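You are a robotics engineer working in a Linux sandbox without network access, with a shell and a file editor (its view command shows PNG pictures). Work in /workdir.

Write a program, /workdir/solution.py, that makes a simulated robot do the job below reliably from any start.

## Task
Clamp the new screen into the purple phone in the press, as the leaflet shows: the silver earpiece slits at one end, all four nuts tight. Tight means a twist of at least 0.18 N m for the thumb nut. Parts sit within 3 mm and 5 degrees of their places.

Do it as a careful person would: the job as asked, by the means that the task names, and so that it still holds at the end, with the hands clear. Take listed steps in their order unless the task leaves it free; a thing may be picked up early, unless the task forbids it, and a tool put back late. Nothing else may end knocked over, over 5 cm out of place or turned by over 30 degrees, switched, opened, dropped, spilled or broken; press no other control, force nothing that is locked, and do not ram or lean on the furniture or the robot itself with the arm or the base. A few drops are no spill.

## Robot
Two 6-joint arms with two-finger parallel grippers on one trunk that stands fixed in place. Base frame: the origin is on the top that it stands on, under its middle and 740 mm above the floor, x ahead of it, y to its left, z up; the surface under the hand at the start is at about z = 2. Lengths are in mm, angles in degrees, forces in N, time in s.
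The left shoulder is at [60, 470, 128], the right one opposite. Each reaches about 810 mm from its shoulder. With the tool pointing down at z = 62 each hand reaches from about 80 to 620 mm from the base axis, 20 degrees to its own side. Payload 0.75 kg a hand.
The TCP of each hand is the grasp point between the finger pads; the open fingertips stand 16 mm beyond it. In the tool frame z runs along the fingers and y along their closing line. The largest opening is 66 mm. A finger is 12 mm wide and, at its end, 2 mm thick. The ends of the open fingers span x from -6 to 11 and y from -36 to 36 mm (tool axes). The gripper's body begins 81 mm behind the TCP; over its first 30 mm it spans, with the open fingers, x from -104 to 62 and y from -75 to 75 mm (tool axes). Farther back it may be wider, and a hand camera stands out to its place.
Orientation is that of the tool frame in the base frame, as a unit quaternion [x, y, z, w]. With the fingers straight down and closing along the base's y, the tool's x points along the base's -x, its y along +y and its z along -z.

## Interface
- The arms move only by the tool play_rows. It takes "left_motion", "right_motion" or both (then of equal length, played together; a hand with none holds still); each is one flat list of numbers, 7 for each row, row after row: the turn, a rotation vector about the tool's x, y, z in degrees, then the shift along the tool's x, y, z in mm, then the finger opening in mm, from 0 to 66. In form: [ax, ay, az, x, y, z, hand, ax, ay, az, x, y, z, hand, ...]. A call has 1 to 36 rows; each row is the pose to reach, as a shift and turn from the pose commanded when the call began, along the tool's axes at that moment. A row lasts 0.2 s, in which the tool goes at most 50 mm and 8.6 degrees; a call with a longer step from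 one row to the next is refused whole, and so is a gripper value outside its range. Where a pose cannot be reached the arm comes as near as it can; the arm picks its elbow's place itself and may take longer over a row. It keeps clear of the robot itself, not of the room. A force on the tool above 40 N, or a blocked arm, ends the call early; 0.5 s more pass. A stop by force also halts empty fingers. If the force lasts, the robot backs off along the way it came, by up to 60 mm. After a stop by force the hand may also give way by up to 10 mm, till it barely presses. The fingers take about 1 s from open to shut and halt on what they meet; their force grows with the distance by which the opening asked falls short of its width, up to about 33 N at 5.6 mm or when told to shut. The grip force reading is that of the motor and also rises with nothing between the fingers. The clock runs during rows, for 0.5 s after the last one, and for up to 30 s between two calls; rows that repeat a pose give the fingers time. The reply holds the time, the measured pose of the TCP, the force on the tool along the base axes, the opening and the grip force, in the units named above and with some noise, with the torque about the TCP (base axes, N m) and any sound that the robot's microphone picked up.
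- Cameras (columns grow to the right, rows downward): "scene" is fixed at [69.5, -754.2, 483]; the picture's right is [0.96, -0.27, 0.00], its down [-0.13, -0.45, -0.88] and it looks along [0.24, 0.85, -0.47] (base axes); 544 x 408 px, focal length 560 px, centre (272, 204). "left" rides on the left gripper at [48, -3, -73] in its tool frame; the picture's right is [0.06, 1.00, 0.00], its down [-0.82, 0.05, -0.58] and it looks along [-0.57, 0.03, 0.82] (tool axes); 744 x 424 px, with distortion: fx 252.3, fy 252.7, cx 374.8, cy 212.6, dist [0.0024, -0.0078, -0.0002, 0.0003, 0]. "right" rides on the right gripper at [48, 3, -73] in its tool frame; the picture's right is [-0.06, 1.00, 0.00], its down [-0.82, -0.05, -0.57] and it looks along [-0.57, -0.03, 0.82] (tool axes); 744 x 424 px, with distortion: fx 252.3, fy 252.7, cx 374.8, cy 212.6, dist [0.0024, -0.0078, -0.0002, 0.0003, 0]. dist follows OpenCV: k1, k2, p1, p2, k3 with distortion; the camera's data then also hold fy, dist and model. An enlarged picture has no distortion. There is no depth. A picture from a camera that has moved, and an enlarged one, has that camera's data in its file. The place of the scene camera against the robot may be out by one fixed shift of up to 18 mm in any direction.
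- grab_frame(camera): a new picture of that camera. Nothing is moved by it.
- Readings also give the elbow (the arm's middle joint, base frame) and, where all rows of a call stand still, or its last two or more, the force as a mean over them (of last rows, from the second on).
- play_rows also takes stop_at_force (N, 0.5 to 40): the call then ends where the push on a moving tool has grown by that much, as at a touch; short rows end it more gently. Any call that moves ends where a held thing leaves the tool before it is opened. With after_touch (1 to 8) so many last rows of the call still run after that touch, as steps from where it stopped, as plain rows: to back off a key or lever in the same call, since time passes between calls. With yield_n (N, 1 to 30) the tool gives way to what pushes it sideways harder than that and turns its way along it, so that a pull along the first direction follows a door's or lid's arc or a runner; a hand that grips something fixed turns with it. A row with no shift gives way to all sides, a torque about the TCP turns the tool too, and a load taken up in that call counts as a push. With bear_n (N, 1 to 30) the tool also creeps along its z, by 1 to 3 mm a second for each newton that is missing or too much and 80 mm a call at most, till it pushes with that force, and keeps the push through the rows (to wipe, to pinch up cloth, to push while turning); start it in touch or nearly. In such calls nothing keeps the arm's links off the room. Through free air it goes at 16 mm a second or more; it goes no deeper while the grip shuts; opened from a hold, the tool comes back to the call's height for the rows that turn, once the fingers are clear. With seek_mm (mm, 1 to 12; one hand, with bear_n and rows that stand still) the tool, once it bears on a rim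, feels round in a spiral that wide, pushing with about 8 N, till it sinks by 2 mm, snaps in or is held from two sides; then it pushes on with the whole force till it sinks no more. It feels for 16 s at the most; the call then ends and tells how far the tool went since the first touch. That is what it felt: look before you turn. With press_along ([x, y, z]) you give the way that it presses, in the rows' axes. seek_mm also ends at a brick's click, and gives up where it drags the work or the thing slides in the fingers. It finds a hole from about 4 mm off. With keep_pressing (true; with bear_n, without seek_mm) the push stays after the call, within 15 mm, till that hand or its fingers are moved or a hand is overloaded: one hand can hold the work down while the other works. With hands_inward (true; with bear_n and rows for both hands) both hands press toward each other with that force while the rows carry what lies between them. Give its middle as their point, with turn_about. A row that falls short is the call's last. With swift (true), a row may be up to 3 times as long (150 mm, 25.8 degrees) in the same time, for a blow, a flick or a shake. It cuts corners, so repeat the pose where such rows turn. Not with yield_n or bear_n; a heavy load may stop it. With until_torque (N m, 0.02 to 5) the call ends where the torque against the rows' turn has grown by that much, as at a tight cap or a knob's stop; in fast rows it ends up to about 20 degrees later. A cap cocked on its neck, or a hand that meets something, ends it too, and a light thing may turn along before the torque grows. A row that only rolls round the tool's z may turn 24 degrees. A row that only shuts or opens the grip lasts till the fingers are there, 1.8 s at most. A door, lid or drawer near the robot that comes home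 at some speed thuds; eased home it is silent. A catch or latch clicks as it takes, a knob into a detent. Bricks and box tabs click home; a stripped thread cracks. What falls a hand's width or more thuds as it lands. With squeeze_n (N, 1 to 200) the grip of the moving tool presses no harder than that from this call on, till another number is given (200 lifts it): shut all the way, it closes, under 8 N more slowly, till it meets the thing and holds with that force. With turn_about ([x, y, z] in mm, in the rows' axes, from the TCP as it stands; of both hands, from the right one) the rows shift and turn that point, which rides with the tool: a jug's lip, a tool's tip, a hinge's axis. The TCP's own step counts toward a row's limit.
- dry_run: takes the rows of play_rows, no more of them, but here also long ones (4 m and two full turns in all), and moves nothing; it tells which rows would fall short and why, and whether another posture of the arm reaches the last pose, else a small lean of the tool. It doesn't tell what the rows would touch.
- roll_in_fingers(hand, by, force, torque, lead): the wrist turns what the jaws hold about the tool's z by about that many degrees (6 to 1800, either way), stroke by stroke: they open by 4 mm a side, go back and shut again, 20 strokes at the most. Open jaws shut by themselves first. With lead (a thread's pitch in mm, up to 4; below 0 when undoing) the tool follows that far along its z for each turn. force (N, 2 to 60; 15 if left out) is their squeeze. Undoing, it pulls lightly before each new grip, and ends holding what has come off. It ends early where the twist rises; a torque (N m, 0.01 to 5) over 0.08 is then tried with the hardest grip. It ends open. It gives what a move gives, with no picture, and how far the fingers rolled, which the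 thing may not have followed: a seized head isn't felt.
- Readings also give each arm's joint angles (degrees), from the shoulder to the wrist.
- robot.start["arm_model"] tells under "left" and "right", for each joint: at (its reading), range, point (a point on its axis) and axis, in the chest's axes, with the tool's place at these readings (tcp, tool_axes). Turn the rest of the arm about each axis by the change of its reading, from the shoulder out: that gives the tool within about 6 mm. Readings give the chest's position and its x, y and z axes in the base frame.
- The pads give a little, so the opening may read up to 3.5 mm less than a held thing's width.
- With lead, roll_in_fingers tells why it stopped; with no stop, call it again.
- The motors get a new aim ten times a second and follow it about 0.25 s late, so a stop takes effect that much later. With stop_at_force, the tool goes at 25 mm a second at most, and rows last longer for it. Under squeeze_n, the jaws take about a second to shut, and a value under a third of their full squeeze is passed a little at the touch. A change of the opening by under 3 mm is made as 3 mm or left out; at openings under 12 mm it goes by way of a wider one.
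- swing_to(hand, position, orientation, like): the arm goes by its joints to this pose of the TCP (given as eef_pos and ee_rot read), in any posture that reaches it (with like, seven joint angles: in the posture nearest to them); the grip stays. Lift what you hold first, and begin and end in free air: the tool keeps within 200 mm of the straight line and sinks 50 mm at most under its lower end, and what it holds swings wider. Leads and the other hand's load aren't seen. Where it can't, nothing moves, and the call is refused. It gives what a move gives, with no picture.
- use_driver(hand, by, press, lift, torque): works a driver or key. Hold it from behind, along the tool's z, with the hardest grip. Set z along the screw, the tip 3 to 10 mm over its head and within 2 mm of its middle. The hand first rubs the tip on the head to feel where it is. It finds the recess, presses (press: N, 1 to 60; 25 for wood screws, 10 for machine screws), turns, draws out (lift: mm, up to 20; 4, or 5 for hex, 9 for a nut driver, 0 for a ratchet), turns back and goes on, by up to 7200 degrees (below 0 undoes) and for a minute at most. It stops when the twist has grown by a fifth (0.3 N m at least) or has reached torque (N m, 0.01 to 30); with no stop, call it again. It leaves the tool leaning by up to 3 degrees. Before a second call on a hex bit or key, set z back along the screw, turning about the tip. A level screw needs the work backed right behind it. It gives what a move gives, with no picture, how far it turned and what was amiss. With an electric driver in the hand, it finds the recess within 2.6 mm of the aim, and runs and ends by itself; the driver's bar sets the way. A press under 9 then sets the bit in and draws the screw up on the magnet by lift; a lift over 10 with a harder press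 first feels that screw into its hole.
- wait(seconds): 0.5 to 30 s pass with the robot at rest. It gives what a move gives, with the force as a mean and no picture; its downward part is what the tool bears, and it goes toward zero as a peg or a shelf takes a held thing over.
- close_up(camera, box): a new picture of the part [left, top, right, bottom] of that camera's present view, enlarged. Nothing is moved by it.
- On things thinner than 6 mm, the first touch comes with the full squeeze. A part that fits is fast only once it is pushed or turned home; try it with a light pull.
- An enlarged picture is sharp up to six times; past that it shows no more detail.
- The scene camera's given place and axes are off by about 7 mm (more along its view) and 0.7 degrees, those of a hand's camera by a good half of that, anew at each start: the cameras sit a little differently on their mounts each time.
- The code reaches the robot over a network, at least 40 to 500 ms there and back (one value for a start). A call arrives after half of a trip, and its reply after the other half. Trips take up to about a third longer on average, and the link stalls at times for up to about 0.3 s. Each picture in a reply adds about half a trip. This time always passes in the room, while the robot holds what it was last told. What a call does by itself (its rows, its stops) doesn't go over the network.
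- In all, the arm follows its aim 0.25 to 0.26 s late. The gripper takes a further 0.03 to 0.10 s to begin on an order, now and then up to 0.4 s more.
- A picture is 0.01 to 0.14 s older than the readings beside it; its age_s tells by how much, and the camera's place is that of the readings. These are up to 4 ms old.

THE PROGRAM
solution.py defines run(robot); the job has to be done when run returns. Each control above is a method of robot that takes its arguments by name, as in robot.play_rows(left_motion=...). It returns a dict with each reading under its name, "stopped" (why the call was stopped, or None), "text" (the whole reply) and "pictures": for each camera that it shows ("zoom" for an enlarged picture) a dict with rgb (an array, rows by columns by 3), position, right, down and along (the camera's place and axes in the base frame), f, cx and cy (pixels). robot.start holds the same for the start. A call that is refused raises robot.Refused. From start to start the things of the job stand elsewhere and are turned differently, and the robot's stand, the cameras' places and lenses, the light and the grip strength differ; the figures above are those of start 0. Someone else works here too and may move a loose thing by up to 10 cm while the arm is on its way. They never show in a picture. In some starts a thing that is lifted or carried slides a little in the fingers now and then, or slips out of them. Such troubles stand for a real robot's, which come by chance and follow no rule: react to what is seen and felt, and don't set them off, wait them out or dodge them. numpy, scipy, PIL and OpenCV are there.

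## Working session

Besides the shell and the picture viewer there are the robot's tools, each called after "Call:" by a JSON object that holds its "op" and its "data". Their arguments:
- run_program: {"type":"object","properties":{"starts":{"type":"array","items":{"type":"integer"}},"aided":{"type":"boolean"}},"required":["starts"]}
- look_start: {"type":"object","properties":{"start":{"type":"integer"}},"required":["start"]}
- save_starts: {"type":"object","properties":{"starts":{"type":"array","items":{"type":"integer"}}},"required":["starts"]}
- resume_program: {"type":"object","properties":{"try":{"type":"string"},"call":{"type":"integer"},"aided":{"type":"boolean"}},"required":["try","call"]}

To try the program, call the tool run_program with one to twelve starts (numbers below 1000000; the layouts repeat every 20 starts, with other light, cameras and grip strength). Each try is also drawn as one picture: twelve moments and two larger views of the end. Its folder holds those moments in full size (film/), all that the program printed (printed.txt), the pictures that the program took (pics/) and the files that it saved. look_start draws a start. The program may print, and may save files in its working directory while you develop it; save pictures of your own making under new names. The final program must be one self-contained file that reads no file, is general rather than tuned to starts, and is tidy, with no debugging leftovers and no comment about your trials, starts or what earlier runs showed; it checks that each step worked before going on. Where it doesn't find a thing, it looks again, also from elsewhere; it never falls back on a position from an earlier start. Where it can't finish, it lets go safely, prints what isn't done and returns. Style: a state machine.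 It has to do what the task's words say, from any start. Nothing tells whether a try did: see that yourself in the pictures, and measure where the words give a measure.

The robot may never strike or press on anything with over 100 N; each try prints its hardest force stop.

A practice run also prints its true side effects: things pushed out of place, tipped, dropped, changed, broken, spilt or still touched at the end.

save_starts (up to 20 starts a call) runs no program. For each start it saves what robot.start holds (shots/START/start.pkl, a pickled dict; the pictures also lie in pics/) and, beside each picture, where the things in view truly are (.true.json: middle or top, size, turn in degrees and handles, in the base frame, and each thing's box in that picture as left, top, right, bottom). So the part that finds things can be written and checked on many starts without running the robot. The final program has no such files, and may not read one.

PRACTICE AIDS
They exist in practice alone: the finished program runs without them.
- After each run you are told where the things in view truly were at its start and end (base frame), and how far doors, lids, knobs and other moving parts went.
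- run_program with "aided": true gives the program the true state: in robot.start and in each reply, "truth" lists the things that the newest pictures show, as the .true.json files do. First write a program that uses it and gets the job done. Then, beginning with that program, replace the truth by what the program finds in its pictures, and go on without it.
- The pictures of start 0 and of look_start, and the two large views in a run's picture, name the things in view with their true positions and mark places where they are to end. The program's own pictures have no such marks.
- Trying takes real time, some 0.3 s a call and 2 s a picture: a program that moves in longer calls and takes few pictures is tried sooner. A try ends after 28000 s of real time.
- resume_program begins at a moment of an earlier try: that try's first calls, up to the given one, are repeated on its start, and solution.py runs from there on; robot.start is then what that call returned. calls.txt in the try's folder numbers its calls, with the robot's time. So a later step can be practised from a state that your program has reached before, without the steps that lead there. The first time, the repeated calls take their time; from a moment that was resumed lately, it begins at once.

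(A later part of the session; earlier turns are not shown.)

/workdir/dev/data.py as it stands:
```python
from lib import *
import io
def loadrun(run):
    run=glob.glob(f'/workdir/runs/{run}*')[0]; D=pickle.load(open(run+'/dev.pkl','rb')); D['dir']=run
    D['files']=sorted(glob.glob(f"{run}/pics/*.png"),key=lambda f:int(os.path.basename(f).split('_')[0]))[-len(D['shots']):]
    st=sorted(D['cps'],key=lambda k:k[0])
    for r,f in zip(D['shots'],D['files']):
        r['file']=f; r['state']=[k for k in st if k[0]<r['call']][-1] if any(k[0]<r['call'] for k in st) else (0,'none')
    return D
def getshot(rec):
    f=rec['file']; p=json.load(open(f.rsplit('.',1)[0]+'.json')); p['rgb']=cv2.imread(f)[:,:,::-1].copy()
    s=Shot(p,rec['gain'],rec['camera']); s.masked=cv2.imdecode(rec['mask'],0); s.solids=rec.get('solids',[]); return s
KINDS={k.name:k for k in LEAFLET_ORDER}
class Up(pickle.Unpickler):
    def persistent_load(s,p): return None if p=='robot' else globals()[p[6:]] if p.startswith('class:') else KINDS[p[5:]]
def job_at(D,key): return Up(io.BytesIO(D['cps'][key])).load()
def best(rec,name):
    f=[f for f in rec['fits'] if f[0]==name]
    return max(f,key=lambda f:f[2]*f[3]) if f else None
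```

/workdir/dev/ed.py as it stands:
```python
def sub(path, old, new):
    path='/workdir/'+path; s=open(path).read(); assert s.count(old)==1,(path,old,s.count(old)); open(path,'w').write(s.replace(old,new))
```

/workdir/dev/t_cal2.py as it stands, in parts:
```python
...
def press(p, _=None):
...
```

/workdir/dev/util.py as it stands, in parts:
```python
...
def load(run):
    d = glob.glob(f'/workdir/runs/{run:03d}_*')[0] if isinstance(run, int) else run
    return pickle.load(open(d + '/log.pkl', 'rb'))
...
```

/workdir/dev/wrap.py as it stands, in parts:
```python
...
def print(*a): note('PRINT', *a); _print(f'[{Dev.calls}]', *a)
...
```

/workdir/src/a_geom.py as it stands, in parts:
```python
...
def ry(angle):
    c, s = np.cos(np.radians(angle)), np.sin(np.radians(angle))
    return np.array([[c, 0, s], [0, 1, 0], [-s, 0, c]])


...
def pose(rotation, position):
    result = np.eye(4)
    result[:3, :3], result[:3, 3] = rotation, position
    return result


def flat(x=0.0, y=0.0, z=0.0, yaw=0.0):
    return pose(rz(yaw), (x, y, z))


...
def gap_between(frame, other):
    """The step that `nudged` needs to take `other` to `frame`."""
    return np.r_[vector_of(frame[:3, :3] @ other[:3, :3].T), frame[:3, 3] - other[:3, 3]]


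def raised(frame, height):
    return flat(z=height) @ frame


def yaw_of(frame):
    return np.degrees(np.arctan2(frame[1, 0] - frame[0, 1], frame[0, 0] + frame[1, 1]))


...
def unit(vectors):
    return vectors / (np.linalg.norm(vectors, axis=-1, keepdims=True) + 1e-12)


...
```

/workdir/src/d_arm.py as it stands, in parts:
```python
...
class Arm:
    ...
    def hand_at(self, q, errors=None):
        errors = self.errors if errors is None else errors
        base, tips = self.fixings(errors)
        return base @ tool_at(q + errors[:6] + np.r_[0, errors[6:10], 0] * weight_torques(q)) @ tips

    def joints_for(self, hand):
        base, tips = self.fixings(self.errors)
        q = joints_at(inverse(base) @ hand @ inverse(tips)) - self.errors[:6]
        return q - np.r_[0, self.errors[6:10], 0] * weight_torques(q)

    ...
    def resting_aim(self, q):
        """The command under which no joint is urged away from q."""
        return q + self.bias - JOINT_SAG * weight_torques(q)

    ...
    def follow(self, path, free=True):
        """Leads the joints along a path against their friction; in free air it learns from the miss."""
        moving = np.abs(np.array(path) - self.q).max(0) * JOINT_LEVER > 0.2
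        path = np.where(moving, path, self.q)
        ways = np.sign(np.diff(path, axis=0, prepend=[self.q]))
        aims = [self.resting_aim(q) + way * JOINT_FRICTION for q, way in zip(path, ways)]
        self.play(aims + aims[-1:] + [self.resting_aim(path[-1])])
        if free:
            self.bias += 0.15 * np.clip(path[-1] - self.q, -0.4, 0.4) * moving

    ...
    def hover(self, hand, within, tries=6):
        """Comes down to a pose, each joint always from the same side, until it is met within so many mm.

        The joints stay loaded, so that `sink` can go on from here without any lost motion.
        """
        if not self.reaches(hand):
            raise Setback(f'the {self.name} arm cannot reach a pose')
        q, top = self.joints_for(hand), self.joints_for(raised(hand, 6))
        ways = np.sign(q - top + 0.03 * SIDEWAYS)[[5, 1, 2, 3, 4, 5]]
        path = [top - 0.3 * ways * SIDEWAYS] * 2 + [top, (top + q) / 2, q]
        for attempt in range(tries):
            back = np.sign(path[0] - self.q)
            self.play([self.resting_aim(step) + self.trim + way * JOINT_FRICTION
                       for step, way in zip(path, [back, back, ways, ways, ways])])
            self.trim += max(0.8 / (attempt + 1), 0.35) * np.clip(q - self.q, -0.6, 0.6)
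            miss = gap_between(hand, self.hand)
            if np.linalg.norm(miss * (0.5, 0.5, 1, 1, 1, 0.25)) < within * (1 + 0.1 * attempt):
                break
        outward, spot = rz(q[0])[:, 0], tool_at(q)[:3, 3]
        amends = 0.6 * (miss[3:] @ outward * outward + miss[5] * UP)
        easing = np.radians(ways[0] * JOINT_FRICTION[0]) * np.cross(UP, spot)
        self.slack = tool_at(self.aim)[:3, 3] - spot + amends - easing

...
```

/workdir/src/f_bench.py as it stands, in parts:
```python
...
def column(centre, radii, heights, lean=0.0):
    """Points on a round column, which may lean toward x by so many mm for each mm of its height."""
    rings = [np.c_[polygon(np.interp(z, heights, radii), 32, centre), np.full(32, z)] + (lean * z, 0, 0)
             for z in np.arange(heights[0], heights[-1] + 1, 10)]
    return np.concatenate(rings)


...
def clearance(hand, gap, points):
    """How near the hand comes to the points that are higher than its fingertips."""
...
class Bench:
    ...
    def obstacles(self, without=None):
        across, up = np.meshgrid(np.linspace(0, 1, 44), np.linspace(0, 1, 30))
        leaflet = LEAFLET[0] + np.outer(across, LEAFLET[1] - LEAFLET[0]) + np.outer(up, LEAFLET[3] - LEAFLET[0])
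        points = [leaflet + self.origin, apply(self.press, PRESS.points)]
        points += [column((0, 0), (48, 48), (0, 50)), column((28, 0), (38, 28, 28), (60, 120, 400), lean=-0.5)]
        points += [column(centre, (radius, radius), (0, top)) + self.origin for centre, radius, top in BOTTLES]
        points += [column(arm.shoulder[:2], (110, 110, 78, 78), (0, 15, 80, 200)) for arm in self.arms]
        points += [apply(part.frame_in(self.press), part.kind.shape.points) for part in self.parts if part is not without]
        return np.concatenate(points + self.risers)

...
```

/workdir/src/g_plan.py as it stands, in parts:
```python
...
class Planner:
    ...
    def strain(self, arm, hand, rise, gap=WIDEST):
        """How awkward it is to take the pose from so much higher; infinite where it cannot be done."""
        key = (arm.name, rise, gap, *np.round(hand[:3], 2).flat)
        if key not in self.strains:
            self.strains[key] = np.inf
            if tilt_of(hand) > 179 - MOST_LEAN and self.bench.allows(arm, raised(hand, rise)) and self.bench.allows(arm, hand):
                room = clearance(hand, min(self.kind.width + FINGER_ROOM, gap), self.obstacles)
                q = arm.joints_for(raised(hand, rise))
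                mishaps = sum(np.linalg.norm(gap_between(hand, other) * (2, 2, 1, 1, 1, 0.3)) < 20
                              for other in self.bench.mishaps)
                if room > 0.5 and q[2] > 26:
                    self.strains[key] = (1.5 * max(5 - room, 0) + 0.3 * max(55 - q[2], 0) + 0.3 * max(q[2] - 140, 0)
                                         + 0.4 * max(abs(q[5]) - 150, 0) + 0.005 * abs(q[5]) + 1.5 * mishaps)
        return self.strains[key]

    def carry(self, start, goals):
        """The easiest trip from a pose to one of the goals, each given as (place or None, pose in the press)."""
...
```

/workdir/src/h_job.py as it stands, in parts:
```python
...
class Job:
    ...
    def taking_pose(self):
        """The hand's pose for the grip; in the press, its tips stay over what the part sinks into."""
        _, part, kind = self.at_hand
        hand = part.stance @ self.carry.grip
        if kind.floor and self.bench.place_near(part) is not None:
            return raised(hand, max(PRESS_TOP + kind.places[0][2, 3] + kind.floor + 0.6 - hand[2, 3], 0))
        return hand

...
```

```bash
cd /workdir && cat src/b_shapes.py src/c_vision.py
```

```text
# ---------------------------------------------------------------------------------------------
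# Shapes: the edges that a camera can see of a thing, and the solids that hide what lies behind
# ---------------------------------------------------------------------------------------------

UP = np.array([0.0, 0.0, 1.0])


def rounded(length, width, radius, centre=(0, 0), steps=4):
    """Outline of a rectangle with round corners, counter-clockwise."""
    corners = []
    for k, (sx, sy) in enumerate(((1, 1), (-1, 1), (-1, -1), (1, -1))):
        for angle in np.radians(90 * k + np.linspace(0, 90, steps + 1 if radius else 1)):
            corners.append((sx * (length / 2 - radius) + radius * np.cos(angle),
                            sy * (width / 2 - radius) + radius * np.sin(angle)))
    return np.array(corners) + centre


def polygon(radius, sides, centre=(0, 0)):
    """Outline of a regular polygon with a flat side facing x."""
    angles = (np.arange(sides) + 0.5) * 2 * np.pi / sides
    return radius * np.c_[np.cos(angles), np.sin(angles)] + centre


class Shape:
    """Edge points, each with the normals of its two faces, and convex solids.

    tint, if given, tests the colours just inside and just outside the edges of the top face.
    """

    def __init__(self, middle=(0, 0, 0), tint=None):
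        self.middle, self.tint = np.array(middle, float), tint
        self.points, self.tangents, self.faces = np.zeros((0, 3)), np.zeros((0, 3)), np.zeros((0, 2, 3))
        self.line, self.rim_only, self.group = np.zeros(0, bool), np.zeros(0, bool), np.zeros(0, 'U8')
        self.solids = []

    def edge(self, start, end, faces, spacing, group='', line=False, rim_only=False):
        start, end = np.array(start, float), np.array(end, float)
        count = max(1, int(np.linalg.norm(end - start) / spacing))
        shares = (np.arange(count) + 0.5) / count
        self.points = np.r_[self.points, start + shares[:, None] * (end - start)]
        self.tangents = np.r_[self.tangents, [unit(end - start)] * count]
        self.faces = np.r_[self.faces, [faces] * count]
        self.line = np.r_[self.line, [line] * count]
        self.rim_only = np.r_[self.rim_only, [rim_only] * count]
        self.group = np.r_[self.group, [group] * count]
        return self

    def ring(self, outline, height, spacing, kind='top', group=''):
        """Edges round an outline: a prism's 'top' or 'foot', a 'mark' on it or 'under' it, or a drawn 'line'."""
        for a, b in zip(outline, np.roll(outline, -1, 0)):
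            if np.linalg.norm(b - a) > 0.01:
                side = unit(np.array([b[1] - a[1], a[0] - b[0], 0]))
                faces = {'top': (UP, side), 'foot': (-UP, side), 'under': (-UP, -UP)}.get(kind, (UP, UP))
                self.edge((*a, height), (*b, height), faces, spacing, group or kind, line=kind == 'line')
        return self

    def walls(self, outline, bottom, top, spacing, group='wall'):
        """The upright edges of a prism, which count where they are its outline in the picture."""
        sides = np.roll(outline, -1, 0) - outline
        normals = unit(np.c_[sides[:, 1], -sides[:, 0], 0 * sides[:, 0]])
        for corner, faces in zip(outline, zip(np.roll(normals, 1, 0), normals)):
            self.edge((*corner, bottom), (*corner, top), faces, spacing, group, rim_only=True)
        return self

    def solid(self, outline, bottom, top):
        sides = np.roll(outline, -1, 0) - outline
        normals = unit(np.c_[sides[:, 1], -sides[:, 0], 0 * sides[:, 0]])
        offsets = (normals[:, :2] * outline).sum(1)
        self.solids.append((np.r_[normals, [UP, -UP]], np.r_[offsets, top, -bottom] - 0.05))
        return self

    def prism(self, outline, bottom, top, spacing):
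        return self.ring(outline, top, spacing).ring(outline, bottom, spacing, 'foot').solid(outline, bottom, top)

    @property
    def radius(self):
        return np.linalg.norm(self.points - self.middle, axis=1).max()

    def visible_from(self, eye):
        facing = np.einsum('nfk,nk->nf', self.faces, unit(eye - self.points))
        seen = np.where(self.rim_only, facing[:, 0] * facing[:, 1] < 0, facing.max(1) > 0.08)
        seen[seen] = ~hidden(self.points[seen], eye, self.solids)
        return seen

    def solids_at(self, frame, margin=0.0):
        turned = [(normals @ frame[:3, :3].T, offsets) for normals, offsets in self.solids]
        return [(normals, offsets + normals @ frame[:3, 3] + margin) for normals, offsets in turned]


# ---------------------------------------------------------------------------------------------
# Pictures, and fitting shapes to them
# ---------------------------------------------------------------------------------------------

class Shot:
    """One picture, white-balanced and free of distortion, with the camera's pose in the world."""

    def __init__(self, picture, gain, camera):
        self.f, self.centre = picture['f'], np.array([picture['cx'], picture['cy']])
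        rgb = picture['rgb']
        if picture.get('dist') is not None:
            lens = np.array([[self.f, 0, picture['cx']], [0, picture['fy'], picture['cy']], [0, 0, 1]])
            ideal = lens.copy()
            ideal[1, 1] = self.f
            rgb = cv2.undistort(rgb, lens, np.array(picture['dist'], float), None, ideal)
        self.image = cv2.GaussianBlur(rgb.astype(np.float32) * np.float32(gain), (0, 0), 0.7)
        self.size = np.array(rgb.shape[1::-1])
        self.camera = camera
        self.masked = np.zeros(rgb.shape[:2], np.uint8)
        self.solids = []

    @property
    def eye(self):
        return self.camera[:3, 3]

    def pixels(self, points):
        local = apply(inverse(self.camera), points)
        return self.f * local[..., :2] / np.maximum(local[..., 2:], 1.0) + self.centre

    def on_level(self, pixels, height):
        rays = np.c_[(np.atleast_2d(pixels) - self.centre) / self.f, np.ones(len(np.atleast_2d(pixels)))]
        rays = rays @ self.camera[:3, :3].T
        return self.eye + rays * ((height - self.eye[2]) / np.minimum(rays[:, 2], -1e-3))[:, None]

    def mask(self, corners):
        cv2.fillPoly(self.masked, [np.round(np.clip(corners, -2e4, 2e4)).astype(np.int32)], 1)

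    def shows(self, points, margin=4):
        """Which of the points lie in the picture, behind neither a finger nor a known solid."""
        pixels = self.pixels(points)
        shown = ((pixels >= margin) & (pixels < self.size - margin - 1)).all(1)
        column, row = np.round(np.clip(pixels, 0, self.size - 1)).astype(int).T
        return shown & (self.masked[row, column] == 0) & ~hidden(points, self.eye, self.solids)

    def colours(self, pixels):
        pixels = np.clip(pixels, -1e3, 1e4).astype(np.float32)
        grid = pixels.reshape(len(pixels), -1, 2)
        found = cv2.remap(self.image, grid[..., 0], grid[..., 1], cv2.INTER_LINEAR, borderMode=cv2.BORDER_REPLICATE)
        return found.reshape(*pixels.shape[:-1], 3)

    def from_above(self, middle, half, grain):
        """The level of `middle` seen from straight above, half cells of grain mm to each side of it.

        Returns the picture and which of its cells are known; columns follow x and rows follow y.
        """
        cells = (np.arange(2 * half + 1) - half) * grain
        x, y = np.meshgrid(middle[0] + cells, middle[1] + cells)
        points = np.dstack([x, y, np.full_like(x, middle[2])])
        pixels = self.pixels(points).astype(np.float32).clip(-1e3, 1e4)
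        span = grain * self.f / max(apply(inverse(self.camera), middle)[2], 50.0)
        source = cv2.GaussianBlur(self.image, (0, 0), 0.4 * span) if span > 1.5 else self.image
        view = cv2.remap(source, pixels[..., 0], pixels[..., 1], cv2.INTER_LINEAR, borderMode=cv2.BORDER_REPLICATE)
        unknown = cv2.remap(self.masked, pixels[..., 0], pixels[..., 1], cv2.INTER_NEAREST, borderValue=1)
        return view, (unknown == 0) & (apply(inverse(self.camera), points)[..., 2] > 1)


EDGE_CONTRAST = 12.0


def hidden(points, eye, solids):
    """Which points lie behind one of the convex solids, each given as (normals, offsets)."""
    result = np.zeros(len(points), bool)
    sight = eye - points
    start = points + 0.3 * unit(sight)
    for normals, offsets in solids:
        room, rate = offsets - start @ normals.T, sight @ normals.T
        reach = room / np.where(np.abs(rate) < 1e-9, 1e-9, rate)
        enter = np.where(rate < 0, reach, 0).max(1).clip(0)
        leave = np.where(rate >= 0, reach, 1).min(1).clip(None, 1)
        result |= enter < leave
    return result


class Trace:
    """The edge points of a shape that a shot should show when the shape has a given pose."""

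    def __init__(self, shot, shape, frame):
        eye = apply(inverse(frame), shot.eye)
        keep = shape.visible_from(eye)
        keep[keep] = shot.shows(apply(frame, shape.points[keep]))
        self.shot, self.points, self.line = shot, shape.points[keep], shape.line[keep]
        self.group, self.tint = shape.group[keep], shape.tint
        self.pixels = shot.pixels(apply(frame, self.points))
        along = unit(shot.pixels(apply(frame, self.points + 0.05 * shape.tangents[keep])) - self.pixels)
        self.normals = np.c_[along[:, 1], -along[:, 0]]

    def search(self, reach):
        """Looks across each edge point for the nearest clear edge or bright line."""
        count = len(self.points)
        self.offset, self.found = np.zeros(count), np.zeros(count, bool)
        if not count:
            return self
        steps = np.arange(-reach - 3, reach + 4)
        along = np.c_[-self.normals[:, 1], self.normals[:, 0]]
        across = self.pixels[:, None] + self.normals[:, None] * steps[:, None]
        profile = sum(self.shot.colours(across + side * along[:, None]) for side in (-1.5, 0, 1.5)) / 3
        grey = profile.mean(2)
        response = np.where(self.line[:, None], 2 * grey[:, 2:-2] - grey[:, :-4] - grey[:, 4:],
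                            np.linalg.norm(profile[:, 1:-3] - profile[:, 3:-1], axis=2)).clip(0)
        if self.tint:
            response *= self.tint(profile[:, 4:], profile[:, :-4]) | (self.group != 'top')[:, None]
        before, here, after = response[:, :-2], response[:, 1:-1], response[:, 2:]
        steps = steps[3:-3]
        merit = here / (here + 2 * EDGE_CONTRAST) * np.exp(-0.5 * (steps / (0.9 * reach)) ** 2)
        best = np.argmax(merit * ((here >= before) & (here >= after)), 1)
        a, b, c = (values[np.arange(count), best] for values in (before, here, after))
        self.offset = steps[best] + np.clip(0.5 * (a - c) / np.minimum(a - 2 * b + c, -1e-6), -1, 1)
        self.found = (b > 0.5 * EDGE_CONTRAST) & (b >= a) & (b >= c)
        return self

    def equations(self, frame):
        """Misfit in pixels of each found edge, and its change with a step of the frame."""
        shot, normals = self.shot, self.normals[self.found]
        arms = self.points[self.found] @ frame[:3, :3].T
        local = apply(inverse(shot.camera), arms + frame[:3, 3])
        depth = np.maximum(local[:, 2:], 1.0)
        ideal = local[:, :2] / depth
        misfit = ((shot.f * ideal + shot.centre - self.pixels[self.found]) * normals).sum(1) - self.offset[self.found]
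        slope = np.c_[normals, -(normals * ideal).sum(1)] * shot.f / depth @ shot.camera[:3, :3].T
        return misfit, np.c_[np.radians(np.cross(arms, slope)), slope]


class Fit:
    """A shape's pose refined on the edges in some shots; spread tells how far off the guess may be."""

    def __init__(self, shots, shape, guess, spread, start=None, reaches=(8, 4, 2)):
        self.frame = guess if start is None else start
        prior = np.diag(1 / np.asarray(spread, float) ** 2)
        for reach in reaches:
            traces = [Trace(shot, shape, self.frame).search(reach) for shot in shots]
            for sweep in range(4):
                misfit, slopes = (np.concatenate(part) for part in zip(*(t.equations(self.frame) for t in traces)))
                weight = 1 / (1 + (misfit / max(reach / (1.5 + sweep), 0.5)) ** 2) ** 2
                self.information = slopes.T @ (weight[:, None] * slopes)
                pull = slopes.T @ (weight * misfit) + prior @ gap_between(self.frame, guess)
                self.frame = nudged(self.frame, -np.linalg.solve(self.information + prior, pull))
        traces = [Trace(shot, shape, self.frame).search(2) for shot in shots]
        self.good = np.concatenate([t.found & (np.abs(t.offset) < 1.0) for t in traces])
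        self.group = np.concatenate([t.group for t in traces])
        self.count = int(self.good.sum())
        self.quality = self.count / max(len(self.good), 12)
        self.merit = self.count * self.quality
        self.spread = np.sqrt(np.diag(np.linalg.inv(self.information + prior)))

    def share(self, group):
        chosen = self.group == group
        return self.good[chosen].sum() / max(chosen.sum(), 1)


def match(shot, shape, guesses, radius, grain):
    """Slides each guessed pose level, by up to radius in steps of grain, to where its edges show best.

    Returns (score, pose) for each guess, the best first.
    """
    middle = apply(guesses[0], shape.middle)
    span = int(np.ceil(radius / grain))
    half = int(1.3 * shape.radius / grain) + span + 4
    view, known = shot.from_above(middle, half, grain)
    known = cv2.erode(known.astype(np.uint8), np.ones((3, 3), np.uint8))
    du, dv = (cv2.Sobel(view, cv2.CV_32F, *order) / 4 for order in ((1, 0), (0, 1)))
    uu, vv, uv = (du * du).sum(2), (dv * dv).sum(2), (du * dv).sum(2)
    slopes = np.dstack([uu - vv, 2 * uv]) * (known / (uu + vv + EDGE_CONTRAST ** 2))[..., None]
    slopes, known = (np.lib.stride_tricks.sliding_window_view(a, (2 * span + 1,) * 2, (0, 1)) for a in (slopes, known))

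    def on_level(points):
        sight = points - shot.eye
        return (shot.eye + sight * ((middle[2] - shot.eye[2]) / sight[:, 2:]))[:, :2]

    results = []
    for guess in guesses:
        keep = shape.visible_from(apply(inverse(guess), shot.eye)) & ~shape.line
        keep[keep] = ~hidden(apply(guess, shape.points[keep]), shot.eye, shot.solids)
        spots = on_level(apply(guess, shape.points[keep]))
        along = unit(on_level(apply(guess, shape.points[keep] + 0.05 * shape.tangents[keep])) - spots)
        column, row = (np.round((spots - middle[:2]) / grain).astype(int) + half - span).clip(0, 2 * (half - span)).T
        doubled = np.c_[along[:, 1] ** 2 - along[:, 0] ** 2, -2 * along[:, 0] * along[:, 1]].astype(np.float32)
        votes = np.einsum('nk,nkij->nij', doubled, slopes[row, column]).clip(0)
        scores = (votes ** 2).sum(0) / (0.7 * known[row, column].sum(0) + 0.3 * len(row) + 1)
        best = np.unravel_index(np.argmax(scores), scores.shape)
        stretch = (apply(guess, shape.middle)[2] - shot.eye[2]) / (middle[2] - shot.eye[2])
        results.append((scores[best], flat(*((np.array(best[::-1]) - span) * grain * stretch)) @ guess))
    return sorted(results, key=lambda result: -result[0])
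```

```bash
cd /workdir/dev && cat > t_body2.py <<'EOF'
from data import *
D=loadrun('035_start55'); job=job_at(D,(177,'grasp')); arm=job.carry.arm
h=job.taking_pose(); nom=arm.hand_at(arm.resting_aim(arm.joints_for(h)),np.zeros(18))
print(h[:3,3],yaw_of(h@pose(ry(180),(0,0,0))),nom[:3,3],gap_between(nom,h),job.bench.press[:3,3])
B=pickle.load(open('/workdir/tmp/body.pkl','rb'))
for radii in ((38,28,28),(38,40,40),(44,44,44),(48,48,48)):
    trunk=np.concatenate([column((0, 0), (48, 48), (0, 50)), column((28, 0), radii, (60, 120, 400), lean=-0.5)])
    print(radii,[round(clearance(raised(x,d),39,trunk),1) for x in (h,nom) for d in (0,15,30)], np.sort([clearance(flat(*(s*unit(hh[:3,3]*(1,1,0))))@hh,39,trunk) for *_,hh,r,s in B])[-8:])
EOF
python3 t_body2.py; for r in ../runs/032_start*; do python3 - <<EOF
from data import *
D=loadrun('$(basename $r)'); k=[k for k in D['cps'] if k[1]=='survey'][0]; print(job_at(D,k).bench.press[:2,3].round(),end=' ')
EOF
done
```

```text
[118.52 -11.91   4.91] 168.77427786681855 [121.26 -18.24   9.33] [-1.39 -3.19  4.26  2.74 -6.33  4.42] [208.31  81.24  18.  ]
(38, 28, 28) [np.float64(2.1), np.float64(10.2), np.float64(18.5), np.float64(0.0), np.float64(7.9), np.float64(16.2)] [ 5.62  5.62  9.36 13.34 16.26 22.95 27.99 29.08]
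(38, 40, 40) [np.float64(0.0), np.float64(2.1), np.float64(7.3), np.float64(0.0), np.float64(0.5), np.float64(5.8)] [ 3.4   4.13  4.13  4.65 13.34 17.88 24.72 27.81]
(44, 44, 44) [np.float64(0.0), np.float64(0.0), np.float64(3.6), np.float64(0.0), np.float64(0.0), np.float64(1.8)] [ 1.62  2.01  3.76  3.76 11.89 12.97 19.45 22.59]
(48, 48, 48) [np.float64(0.0), np.float64(0.0), np.float64(1.9), np.float64(0.0), np.float64(0.0), np.float64(0.0)] [ 0.    0.    0.68  0.68  8.17  9.11 15.52 18.71]
[208.  81.] [203.  31.] [248.  35.] [198.  31.] [254.  31.] [249. 130.] [197.  80.] [251.  32.] [197. 133.] [254.  30.] [250.  28.] Traceback (most recent call last):
  File "<stdin>", line 2, in <module>
IndexError: list index out of range
```

```bash
cd /workdir/dev && nproc && ls ../shots | tr '\n' ' ' && (seq 0 19 | xargs -P 4 -n 1 python3 t_plan.py | sort -n > ../tmp/plan_a.txt); python3 - <<'EOF'
from ed import sub
sub('src/f_bench.py',"column((28, 0), (38, 28, 28), (60, 120, 400), lean=-0.5)","column((28, 0), (40, 44, 44), (60, 120, 400), lean=-0.5)")
EOF
(seq 0 19 | xargs -P 4 -n 1 python3 t_plan.py | sort -n > ../tmp/plan_b.txt); diff <(sed 's/ [0-9]*$//' ../tmp/plan_a.txt) <(sed 's/ [0-9]*$//' ../tmp/plan_b.txt) | cut -c1-200
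```

```text
2
0 1 10 11 12 13 14 15 16 17 18 19 2 3 4 5 6 7 8 9 4c4
< 3 [250. 130.] | l1 l2 l6 l8/30 | l5/4 | l4/4 | l2 | r9S(-160,-220) l3/4 | l10/20 | l1 l1 l2 l3/4 | l3/10 l4/10 r5/20
---
> 3 [250. 130.] | l1 l2 l6 l8/30 | l5/4 | l4/4 | l2 | r10S(-160,-220) l3/4 | l10/20 | l1 l1 l2 l3/4 | l3/10 l4/10 r5/20
12c12
< 11 [250. 130.] | l1 l1 l4 l7 | l5/4 | l3/4 | l2 | r9/4S(-160,-40) l2 | l7/20 | l1 l1 l1 l2 | l1 l5/10 r5/20
---
> 11 [250. 130.] | l1 l1 l4 l7 | l5/4 | l3/4 | l2 | r10/4S(-160,-40) l3 | l7/20 | l1 l1 l1 l2 | l1 l5/10 r5/20
15,16c15,16
< 14 [250. 130.] | l1 l3 l3/4 l8/30 | l5/4 | l3/4 | l2 | r9/4S(-160,-40) l2 | l10/20 | l1 l2 l2 l4/10 | l3/4 l3/4 l5/20
< 15 [200.  80.] | l1 l2 r8/4 l9 | l5/4 | l3/4 | l2 | r4/10 | r5/10 | l1 l2 l4/10 l7/20 | l1 r1 l3/4
---
> 14 [250. 130.] | l1 l3 l3/4 l8/30 | l5/4 | l3/4 | l2 | r10/4S(-160,-40) l3 | l10/20 | l1 l2 l2 l4/10 | l3/4 l3/4 l5/20
> 15 [200.  80.] | l1 l2 l9 r11/4 | l5/4 | l3/4 | l2 | r4/10 | r5/10 | l1 l2 l4/10 l7/20 | l1 r1 l3/4
```

```bash
cd /workdir/dev && python3 - <<'EOF'
from ed import sub
sub('src/d_arm.py',"self.bias += 0.15 * np.clip(path[-1] - self.q, -0.4, 0.4) * moving","self.bias = np.clip(self.bias + 0.15 * np.clip(path[-1] - self.q, -0.4, 0.4) * moving, -1, 1)")
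sub('src/d_arm.py',"self.trim += max(0.8 / (attempt + 1), 0.35) * np.clip(q - self.q, -0.6, 0.6)","self.trim = np.clip(self.trim + max(0.8 / (attempt + 1), 0.35) * np.clip(q - self.q, -0.6, 0.6), -1, 1)")
sub('src/g_plan.py',"+ 0.005 * abs(q[5]) + 1.5 * mishaps)","+ 0.005 * abs(q[5]) + 2 * mishaps ** 2)")
EOF
cd ..; grep -nE "PRINT|STATE (approach|seek)" runs/035_start46/notes.txt | cut -c1-150 | sed -n 1,30p; n=$(grep -n "INJECTED drop of base" runs/035_start46/notes.txt | head -1 | cut -d: -f1); sed -n "$n,+45p" runs/035_start46/notes.txt | cut -c1-170
```

```text
82:[80 140] STATE approach corner stop left place 0 cost 1.0 lean 0 shift None at [-6.5 -3. ]
113:[106 176] STATE approach corner stop left place 1 cost 1.9 lean 0 shift None at [-3.  -6.5]
144:[127 210] STATE approach corner stop left place 3 cost 7.9 lean 30 shift None at [-6.5 -2.6]
175:[152 247] STATE approach corner stop left place 2 cost 8.4 lean 10 shift None at [-6.5   2.95]
206:[176 287] STATE approach base pad left place 0 cost 4.8 lean 4 shift None at [-2.99  0.  ]
217:[185 302] PRINT Setback in bring: INJECTED drop of base pad at [-1. -4. 45.]
222:[189 311] STATE seek
223:[189 311] PRINT Looking for the base pad again.
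234:[192 314] STATE approach base pad left place 0 cost 6.3 lean 4 shift None at [-2.99  0.  ]
237:[194 319] STATE seek
238:[194 319] PRINT Looking for the base pad again.
274:[202 333] STATE approach base pad left place 0 cost 6.3 lean 4 shift None at [-2.99  0.  ]
277:[204 343] STATE seek
278:[204 343] PRINT Looking for the base pad again.
306:[211 357] STATE approach base pad left place 0 cost 6.3 lean 4 shift None at [-2.99  0.  ]
309:[213 366] STATE seek
310:[213 366] PRINT Looking for the base pad again.
338:[220 380] STATE approach base pad left place 0 cost 6.3 lean 4 shift None at [2.99 0.  ]
341:[222 388] STATE seek
342:[222 388] PRINT Looking for the base pad again.
370:[229 402] STATE approach base pad left place 0 cost 6.3 lean 4 shift None at [2.99 0.  ]
373:[231 411] STATE seek
374:[231 411] PRINT Looking for the base pad again.
402:[238 425] STATE approach base pad left place 0 cost 6.3 lean 4 shift None at [2.99 0.  ]
405:[240 433] STATE seek
406:[240 433] PRINT Looking for the base pad again.
434:[247 447] STATE approach base pad left place 0 cost 6.3 lean 4 shift None at [-2.99  0.  ]
437:[249 455] STATE seek
438:[249 455] PRINT Looking for the base pad again.
466:[256 468] STATE approach base pad left place 0 cost 6.3 lean 4 shift None at [-2.99  0.  ]
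[185 302] PRINT Setback in bring: INJECTED drop of base pad at [-1. -4. 45.]
[185 302] STATE recover
[186 306]   fingers (0,) {} w 0.0 grip 18.5
[187 308]   fingers (71.0,) {} w 65.6 grip 0.1
[189 311]   move l 4 to [248.1  77.7  81.1] dq [ 0.  -1.4 -2.   0.1  3.4 -0.1] miss [-0.11 -0.01 -0.1  -0.68  0.84  0.23] F [-1.2, 2.2, -1.5] w 65.6
[189 311] STATE seek
[189 311] PRINT Looking for the base pad again.
[190 314]   move l 9 to [231.8 116.9 226.8] dq [ -0.6  -9.  -16.4   1.9  29.1 -27.6] miss [ 0.53  0.39 -0.03  0.32  1.12 -3.25] F [0.4, 0.6, -2.8] w 13.6
[192 314]   locate base pad q0.00 n0 [271.65  97.09   3.  ] gap [ 0.   0.  78.  -9.6  7.2  0. ] tilt 0.0
[192 314]   locate base pad q0.57 n52 [280.92  92.6   15.25] gap [ -2.76  -0.8  -90.21   1.97   0.36   2.25] tilt 2.6
[192 314]   locate base pad q0.80 n70 [278.93  92.37  18.1 ] gap [ -8.55   6.16 -90.04   2.3   -2.22  -4.9 ] tilt 9.5
[192 314]   locate base pad q0.85 n85 [276.89  92.35  26.61] gap [ 7.73 12.19 88.81  2.57 -4.58 -6.39] tilt 13.0
[192 314]   locate base pad q0.46 n45 [277.33  93.03  42.21] gap [  0.22  -0.02 -89.88   5.31  -6.25  -0.79] tilt 0.2
[192 314]   locate base pad q0.48 n45 [275.82  93.23  52.77] gap [-0.63  0.51 90.01  6.12 -8.4  -0.23] tilt 0.7
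[192 314]   locate base pad q0.45 n42 [274.61  94.15  60.86] gap [ 3.06 -2.38 90.59  7.21 -9.82 -2.14] tilt 3.5
[192 314]   locate base pad q0.44 n40 [272.91  93.66  73.02] gap [ -0.94   1.38  89.88   7.83 -12.67   0.02] tilt 1.5
[192 314] STATE choose
[192 314] STATE approach base pad left place 0 cost 6.3 lean 4 shift None at [-2.99  0.  ]
[193 319]   move l 11 to [275.9  88.2  69. ] dq [ 10.5  14.   12.3 -14.6 -24.4  41.7] miss [-0.29 -0.32  0.2  -1.31 -1.22  2.79] F [1.3, -2.8, 0.3] w 65.6
[194 319]   locate base pad q0.44 n34 [285.23 106.14  27.22] gap [-0.35  0.27  1.5   8.34 13.78  0.61] tilt 13.4
[194 319] STATE seek
[194 319] PRINT Looking for the base pad again.
[195 323]   move l 11 to [257.5 128.7 229.4] dq [ -6.2 -13.3 -13.4  14.6  24.6 -41.4] miss [ 0.    0.25  0.09 -0.3   1.46 -0.62] F [-2.5, 4.2, -5.0] w 14.3
[197 323]   locate base pad q0.00 n0 [266.51  92.23   3.  ] gap [  0.    0.   78.  -13.2  -1.2   0. ] tilt 0.0
[197 323]   locate base pad q0.47 n43 [281.43  88.86  14.15] gap [-1.74  0.38 90.06  3.26 -7.14  1.15] tilt 1.6
[197 323]   locate base pad q0.44 n47 [280.9   91.15  22.02] gap [  1.75   0.32 -89.77   4.28  -7.41  -0.98] tilt 1.6
[197 323]   locate base pad q0.40 n43 [280.33  93.27  30.98] gap [ 2.72 -4.54 90.36  5.24 -7.85 -2.02] tilt 4.8
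[197 323]   locate base pad q0.39 n42 [279.42  93.39  41.42] gap [  2.21   3.28 -89.57   5.87 -10.28  -1.58] tilt 3.6
[197 323]   locate base pad q0.38 n40 [278.71  93.12  53.7 ] gap [ -0.01  -0.58 -89.9    6.7  -13.12   0.7 ] tilt 0.5
[197 323]   locate base pad q0.38 n39 [278.13  94.26  60.69] gap [  3.42  -2.3   90.37   7.66 -14.55  -2.31] tilt 3.7
[197 323]   locate base pad q0.33 n35 [277.24 117.29  73.72] gap [ -0.68  -0.15 -89.9    8.31   5.93   0.72] tilt 0.6
[198 323]   locate base pad q0.00 n0 [269.6   90.78   3.  ] gap [  0.    0.   81.  -12.    4.8   0. ] tilt 0.0
[198 323]   locate base pad q0.43 n46 [281.17  89.09  13.54] gap [ -0.48  -0.64 -89.91   1.17   0.31   0.54] tilt 0.7
[198 323]   locate base pad q0.44 n48 [280.61  92.22  22.32] gap [  0.79   0.05 -89.8    2.21   0.64  -0.68] tilt 0.7
[198 323]   locate base pad q0.41 n44 [280.06  93.25  31.48] gap [  3.65   2.25 -89.61   3.26  -1.12  -1.52] tilt 3.9
[198 323]   locate base pad q0.42 n45 [279.5   95.3   39.45] gap [  7.42   6.35 -89.14   4.3   -1.87  -3.55] tilt 8.8
[198 323]   locate base pad q0.37 n38 [278.54  92.8   52.99] gap [ -0.02  -0.18 -89.89   4.94  -7.18  -0.01] tilt 0.2
[198 323]   locate base pad q0.30 n33 [277.72 116.9   64.32] gap [-0.79  0.91 90.01  5.72 14.12  1.32] tilt 1.1
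[198 323]   locate base pad q0.32 n35 [277.06 117.63  73.71] gap [ -0.69  -0.05 -89.91   6.66  12.05   0.71] tilt 0.6
[199 333]   move l 19 to [242.9  73.1 231.4] dq [ -5.1   8.9 -12.6  -0.7   3.1 -95.1] miss [ 0.06  0.14  0.04 -0.28  0.59  1.35] F [-1.2, 4.0, -3.9] w 14.3
[201 333]   locate base pad q0.00 n0 [276.71  84.36   3.  ] gap [  0.    0.  -81.   -7.2 -10.8   0. ] tilt 0.0
[201 333]   locate base pad q0.76 n47 [281.91  90.43  12.72] gap [ 0.87  1.35 90.04  0.72 -3.2  -0.28] tilt 1.4
[201 333]   locate base pad q0.75 n80 [279.51  90.75  21.08] gap [ 4.33  4.98 89.89  1.05 -1.33 -1.92] tilt 5.9
[201 333]   locate base pad q0.72 n76 [277.2   91.31  29.14] gap [ -8.07   7.   -89.87   1.46   0.76  -3.86] tilt 9.6
[201 333]   locate base pad q0.71 n75 [274.85  91.76  37.42] gap [ 9.08 11.15 89.24  1.84  2.76 -5.58] tilt 13.0
[201 333]   locate base pad q0.60 n65 [272.18  80.2   46.98] gap [12.74 12.82 89.41  1.89 -7.27 -6.02] tilt 16.3
```

```bash
cd /workdir/dev && cat vv.py && python3 vv.py 035_start46:192,194,201,204 2>&1 | tail -3; grep -E "PRINT" ../runs/035_start56/notes.txt | cut -c1-120 | head -12;  grep -E "PRINT" ../runs/035_start54/notes.txt | cut -c1-120 | tail -5
```

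```text
"""vv.py RUN:call ... : sheet with best fits drawn"""
from data import *
SH={k.name:k.shape for k in LEAFLET_ORDER}; SH['press']=PRESS
ims=[];lab=[];C={}
for a in sys.argv[1:]:
    if ':' not in a: continue
    run,c=a.split(':'); D=C.setdefault(run,None) or loadrun(run); C[run]=D
    rec=next(r for r in D['shots'] if r['call']==int(c)); s=getshot(rec); B={n:best(rec,n) for n in {f[0] for f in rec['fits']} if n in SH}
    ims.append(np.clip(s.image,0,255).astype(np.uint8) if 'raw' in sys.argv else drawn(s,[(SH[n],b[1]) for n,b in B.items()])); lab.append(a[-9:]+' '+' '.join(f'{n} {b[2]:.2f}' for n,b in B.items()))
sheet(ims,'/workdir/tmp/a.png',min(2,len(ims)),lab)
    rec=next(r for r in D['shots'] if r['call']==int(c)); s=getshot(rec); B={n:best(rec,n) for n in {f[0] for f in rec['fits']} if n in SH}
                                                 ~~~^^^
ValueError: invalid literal for int() with base 10: '192,194,201,204'
[81 128] PRINT Looking for the corner stop again.
[197 289] PRINT Setback in bring: INJECTED drop of base pad at [ 0. -3. 27.]
[201 297] PRINT Looking for the base pad again.
[248 372] PRINT Setback in bring: INJECTED drop of screen at [ 67. -33.  59.]
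[252 380] PRINT Looking for the screen again.
[289 433] PRINT Setback in bring: INJECTED drop of top pad at [ 18. -24.  63.]
[293 441] PRINT Looking for the top pad again.
[304 471] PRINT Looking for the top pad again.
[309 480] PRINT Looking for the top pad again.
[314 489] PRINT Looking for the top pad again.
[319 498] PRINT Looking for the top pad again.
[324 506] PRINT Looking for the top pad again.
[277 464] PRINT Setback in align: INJECTED drop of screen at [-1. -2. 20.]
[281 472] PRINT Looking for the screen again.
[321 568] PRINT Setback in bring: INJECTED drop of top pad at [-72. -30.  60.]
[325 576] PRINT Looking for the top pad again.
[384 728] PRINT Not done: 1 x top pad to place, 1 x pressure plate to place, 4 x spacer to place, 4 x thumb nut to place
```

```bash
cd /workdir/dev && python3 - <<'EOF'
from data import *
for r,a,b in (('035_start56',293,310),('035_start54',325,345),('035_start55',557,564)):
    D=loadrun(r); print(r,[(s['call'],s['state'][1]) for s in D['shots'] if a<=s['call']<=b])
EOF
```

```text
035_start56 [(296, 'seek'), (297, 'seek'), (298, 'seek'), (300, 'seek'), (301, 'seek'), (304, 'approach'), (306, 'seek'), (307, 'seek'), (309, 'approach')]
035_start54 [(327, 'seek'), (328, 'seek'), (329, 'seek'), (331, 'seek'), (332, 'seek'), (333, 'seek'), (335, 'survey'), (337, 'survey'), (339, 'survey'), (341, 'survey'), (344, 'survey'), (345, 'survey')]
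035_start55 [(559, 'seek'), (560, 'seek'), (562, 'seek'), (563, 'seek')]
```

```bash
cd /workdir/dev && python3 vv.py 035_start46:192 035_start46:194 035_start56:301 035_start56:304 035_start54:328 035_start55:563
```

```text
(no output)
```

View /workdir/tmp/a.png

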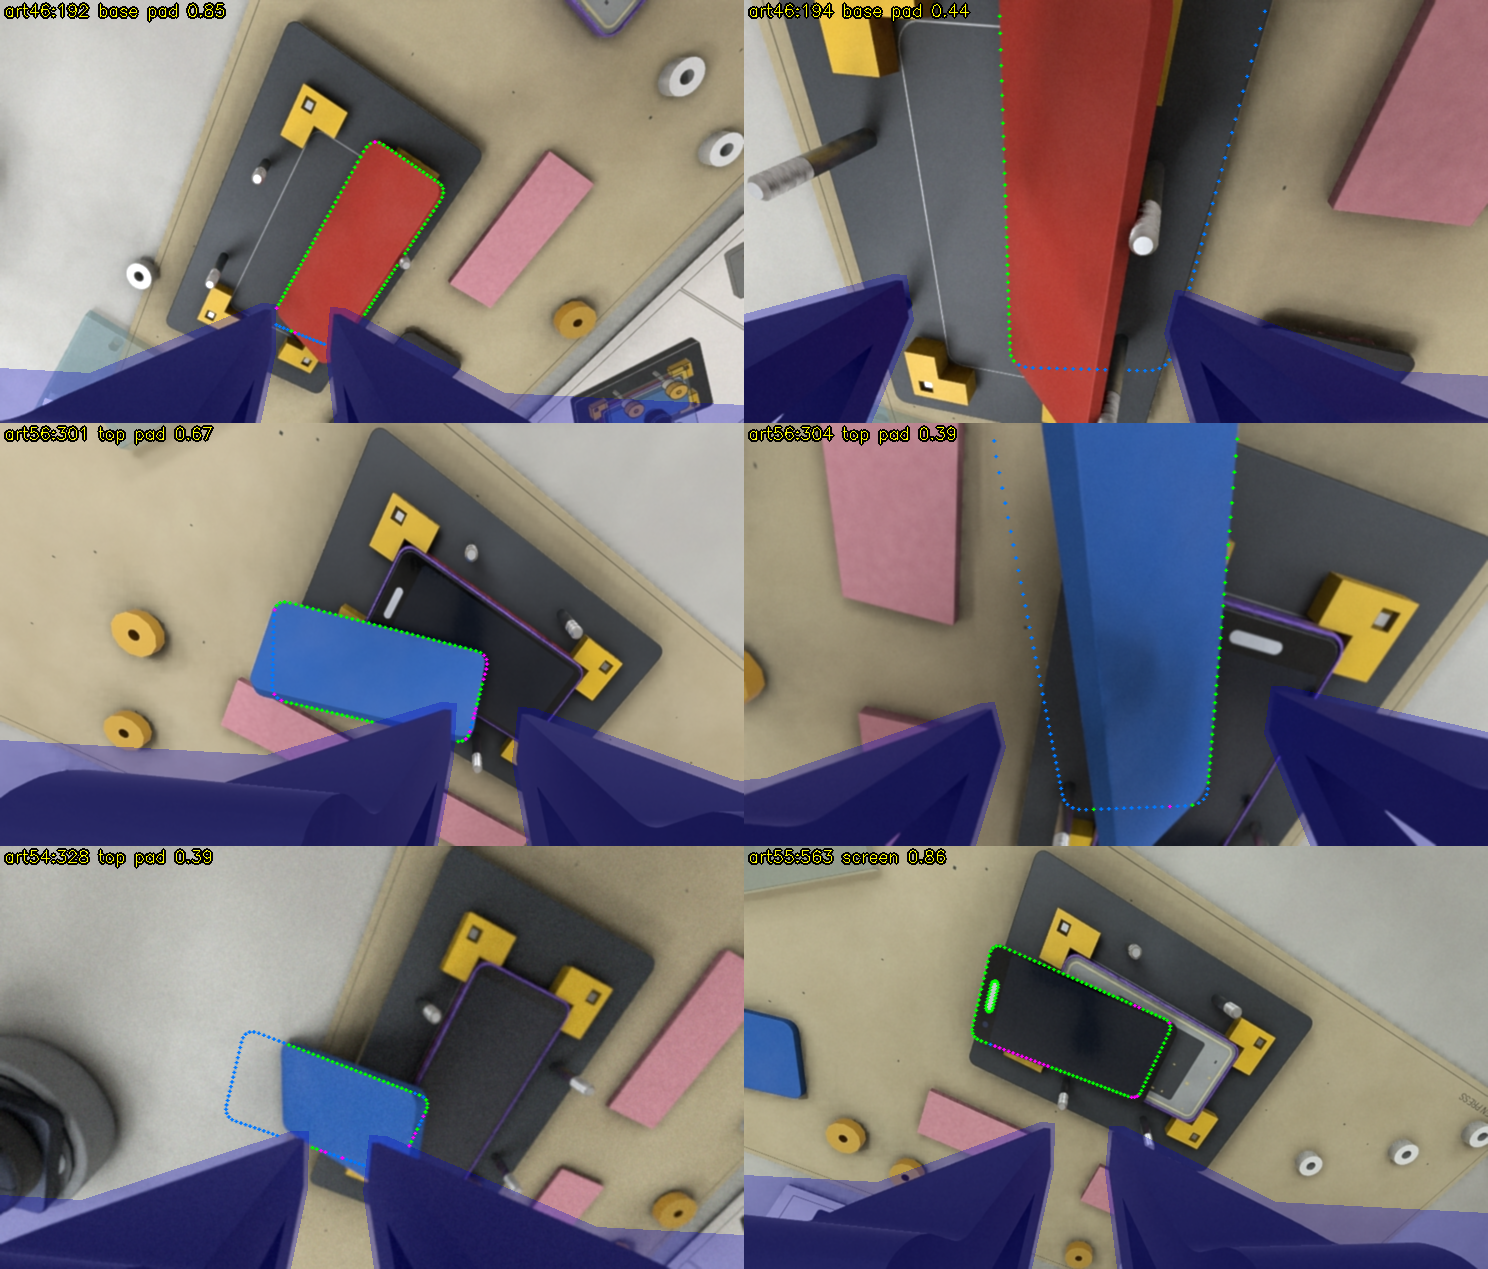

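```bash
cd /workdir; n=$(grep -n "INJECTED drop of corner" runs/035_start52/notes.txt | head -1 | cut -d: -f1); sed -n "$n,+110p" runs/035_start52/notes.txt | grep -vE "locate.*q0\.[0-5]|move|hover" | cut -c1-150 | head -40; echo; grep -E "PRINT|STATE approach" runs/035_start53/notes.txt | cut -c1-140 | tail -22
```

```text
[156 289] PRINT Setback in bring: INJECTED drop of corner stop at [25. 10. 64.]
[156 289] STATE recover
[157 291]   fingers (0,) {} w 0.0 grip 0.0
[158 292]   fingers (39.0,) {} w 39.0 grip 0.0
[160 295] STATE seek
[160 295] PRINT Looking for the corner stop again.
[163 299]   locate corner stop q1.00 n95 [223.23  46.09  18.07] gap [-0.47  0.41 35.58 -5.53 -0.29  5.07] tilt 0.6
[163 299]   locate corner stop q1.00 n95 [223.23  46.29  18.58] gap [-0.3   0.13 35.64 -4.69 -3.35 -4.42] tilt 0.3
[163 299]   locate corner stop q1.00 n95 [223.23  46.53  19.23] gap [ -0.1   -0.25  35.71  -3.84  -6.35 -13.77] tilt 0.3
[163 299]   locate corner stop q1.00 n95 [223.13  46.75  19.96] gap [ -0.05  -0.07  35.66  -3.09  -9.37 -23.04] tilt 0.1
[163 299]   locate corner stop q0.62 n64 [223.24  54.02  37.71] gap [ -3.53 -15.62  37.92  -2.13  -5.34 -15.29] tilt 15.7
[163 299]   locate thumb nut q0.61 n51 [222.15  34.91  23.05] gap [  1.82   5.28 125.69  -0.71 -16.71   7.49] tilt 94.5
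[163 299]   locate thumb nut q0.65 n54 [221.74  36.04  26.7 ] gap [  2.26   4.96 125.7   -0.27 -18.82   1.14] tilt 94.4
[163 299]   locate thumb nut q0.63 n52 [235.69  48.15  30.5 ] gap [ -2.65   4.65 -54.27  14.53  -9.95  -5.06] tilt 85.7
[163 299] STATE choose
[163 299] STATE approach corner stop left place 2 cost 7.7 lean 30 shift None at [-2.6 -6.5]
[165 308]   locate corner stop q1.00 n86 [112.72 320.78   1.79] gap [ 0.19 -0.44 -0.05 -0.18 -0.2  -0.16] tilt 0.3
[167 310]   locate corner stop q0.88 n76 [112.21 321.52   2.28] gap [ 0.21 -0.13 -0.08 -0.5   0.74  0.49] tilt 0.5
[168 312] STATE grasp
[169 314]   sink z 7.3 miss [ 0.19  0.53  0.02 -0.25  0.07  0.2 ] F [-0.5, -1.4, 2.8] w 38.8
[170 315]   fingers (0,) {'squeeze_n': 20} w 26.3 grip 17.0
[171 317] STATE bring
[172 322] STATE align
[173 322]   locate corner stop q1.00 n64 [162.45 -37.85  44.89] gap [ 0.34  0.18  0.3   1.33  0.14 -0.01] tilt 0.2
[174 322]   press q0.93 n128 [-0.16 -0.05  0.1   0.29 -0.85  0.03] sd [0.06 0.11 0.1 ]
[178 329]   locate corner stop q0.98 n63 [161.89 -38.    28.22] gap [ 0.08 -0.03 -0.01  0.02  0.    0.03] tilt 0.1
[179 329]   press q0.95 n114 [-0.11  0.06  0.1  -0.64 -0.11  0.39] sd [0.05 0.1  0.1 ]
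[185 340] STATE insert
[186 342]   sink z 27.6 miss [0.07 0.02 0.15 0.25 0.01 1.65] F [0.3, -1.3, 2.0] w 26.2
[187 343]   sink z 22.1 miss [ 0.15  0.05  0.08  0.25 -0.07  0.89] F [1.1, -1.4, 3.9] w 26.2
[187 343]   MIS insert corner stop [ 0.27 -0.63  0.15  0.08] [ 0.26 -0.06 -0.63]
[187 343] STATE release
[188 345]   fingers (35,) {} w 35.0 grip 0.1
[188 345] STATE inspect
[190 347]   locate corner stop q1.00 n86 [162.49 -39.1   17.98] gap [-0.44  0.18 -0.09  0.46 -0.01  0.32] tilt 0.7
[191 347]   press q0.91 n148 [-0.12 -0.02 -0.14  0.74 -0.08 -0.01] sd [0.07 0.09 0.13]
[191 347]   MIS inspect corner stop [ 0.31 -0.15  0.57  0.11] [ 0.22 -0.22 -0.15]
[191 347] STATE choose
[191 347] STATE approach corner stop right place 3 cost 13.4 lean 30 shift None at [-6.5 -2.6]
[194 362]   locate corner stop q0.99 n85 [222.06  47.04  18.26] gap [ 0.68 -0.56  0.06 -1.17  0.95  0.19] tilt 0.3

[467 811] STATE approach spacer left place 3 cost 3.8 lean 10 shift None at [ 2.56 -1.48]
[498 861] STATE approach thumb nut right place 2 cost 1.8 lean 0 shift None at [-2.6  1.5]
[511 901] PRINT Setback in bring: INJECTED drop of thumb nut at [-11. -27.  67.]
[515 906] PRINT Looking for the thumb nut again.
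[527 940] STATE approach thumb nut left place 1 cost 1.3 lean 0 shift None at [-1.5 -2.6]
[536 965] PRINT Setback in bring: INJECTED drop of thumb nut at [-37.  18.  61.]
[540 970] PRINT Looking for the thumb nut again.
[543 972] STATE approach thumb nut left place None cost 26.5 lean 128 shift None at [ 0.3  -6.12]
[552 996] PRINT Setback in grasp: the fingers did not get down beside the thumb nut
[554 999] STATE approach thumb nut left place None cost 27.7 lean 128 shift None at [ 0.89 -6.07]
[563 1013] PRINT Setback in grasp: the fingers did not get down beside the thumb nut
[565 1016] STATE approach thumb nut right place 2 cost 1.8 lean 0 shift None at [-3.  0.]
[591 1072] STATE approach thumb nut right place 3 cost 3.4 lean 4 shift None at [-2.99  0.  ]
[613 1109] STATE approach thumb nut right place 1 cost 3.9 lean 10 shift None at [-1.48  2.56]
[623 1133] PRINT Setback in bring: INJECTED drop of thumb nut at [37. -1. 73.]
[627 1138] PRINT Looking for the thumb nut again.
[632 1148] STATE approach thumb nut left place None cost 7.0 lean 52 shift None at [-0.08 -0.96]
[646 1194] PRINT Looking for the thumb nut again.
[649 1199] STATE approach thumb nut left place 1 cost 1.2 lean 0 shift None at [ 1.5 -2.6]
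[665 1225] PRINT Setback in align: INJECTED drop of thumb nut at [-43.  29.  55.]
[669 1231] PRINT Looking for the thumb nut again.
[673 1250] PRINT Not done: 2 x thumb nut to place, 4 x thumb nut to tighten.
```

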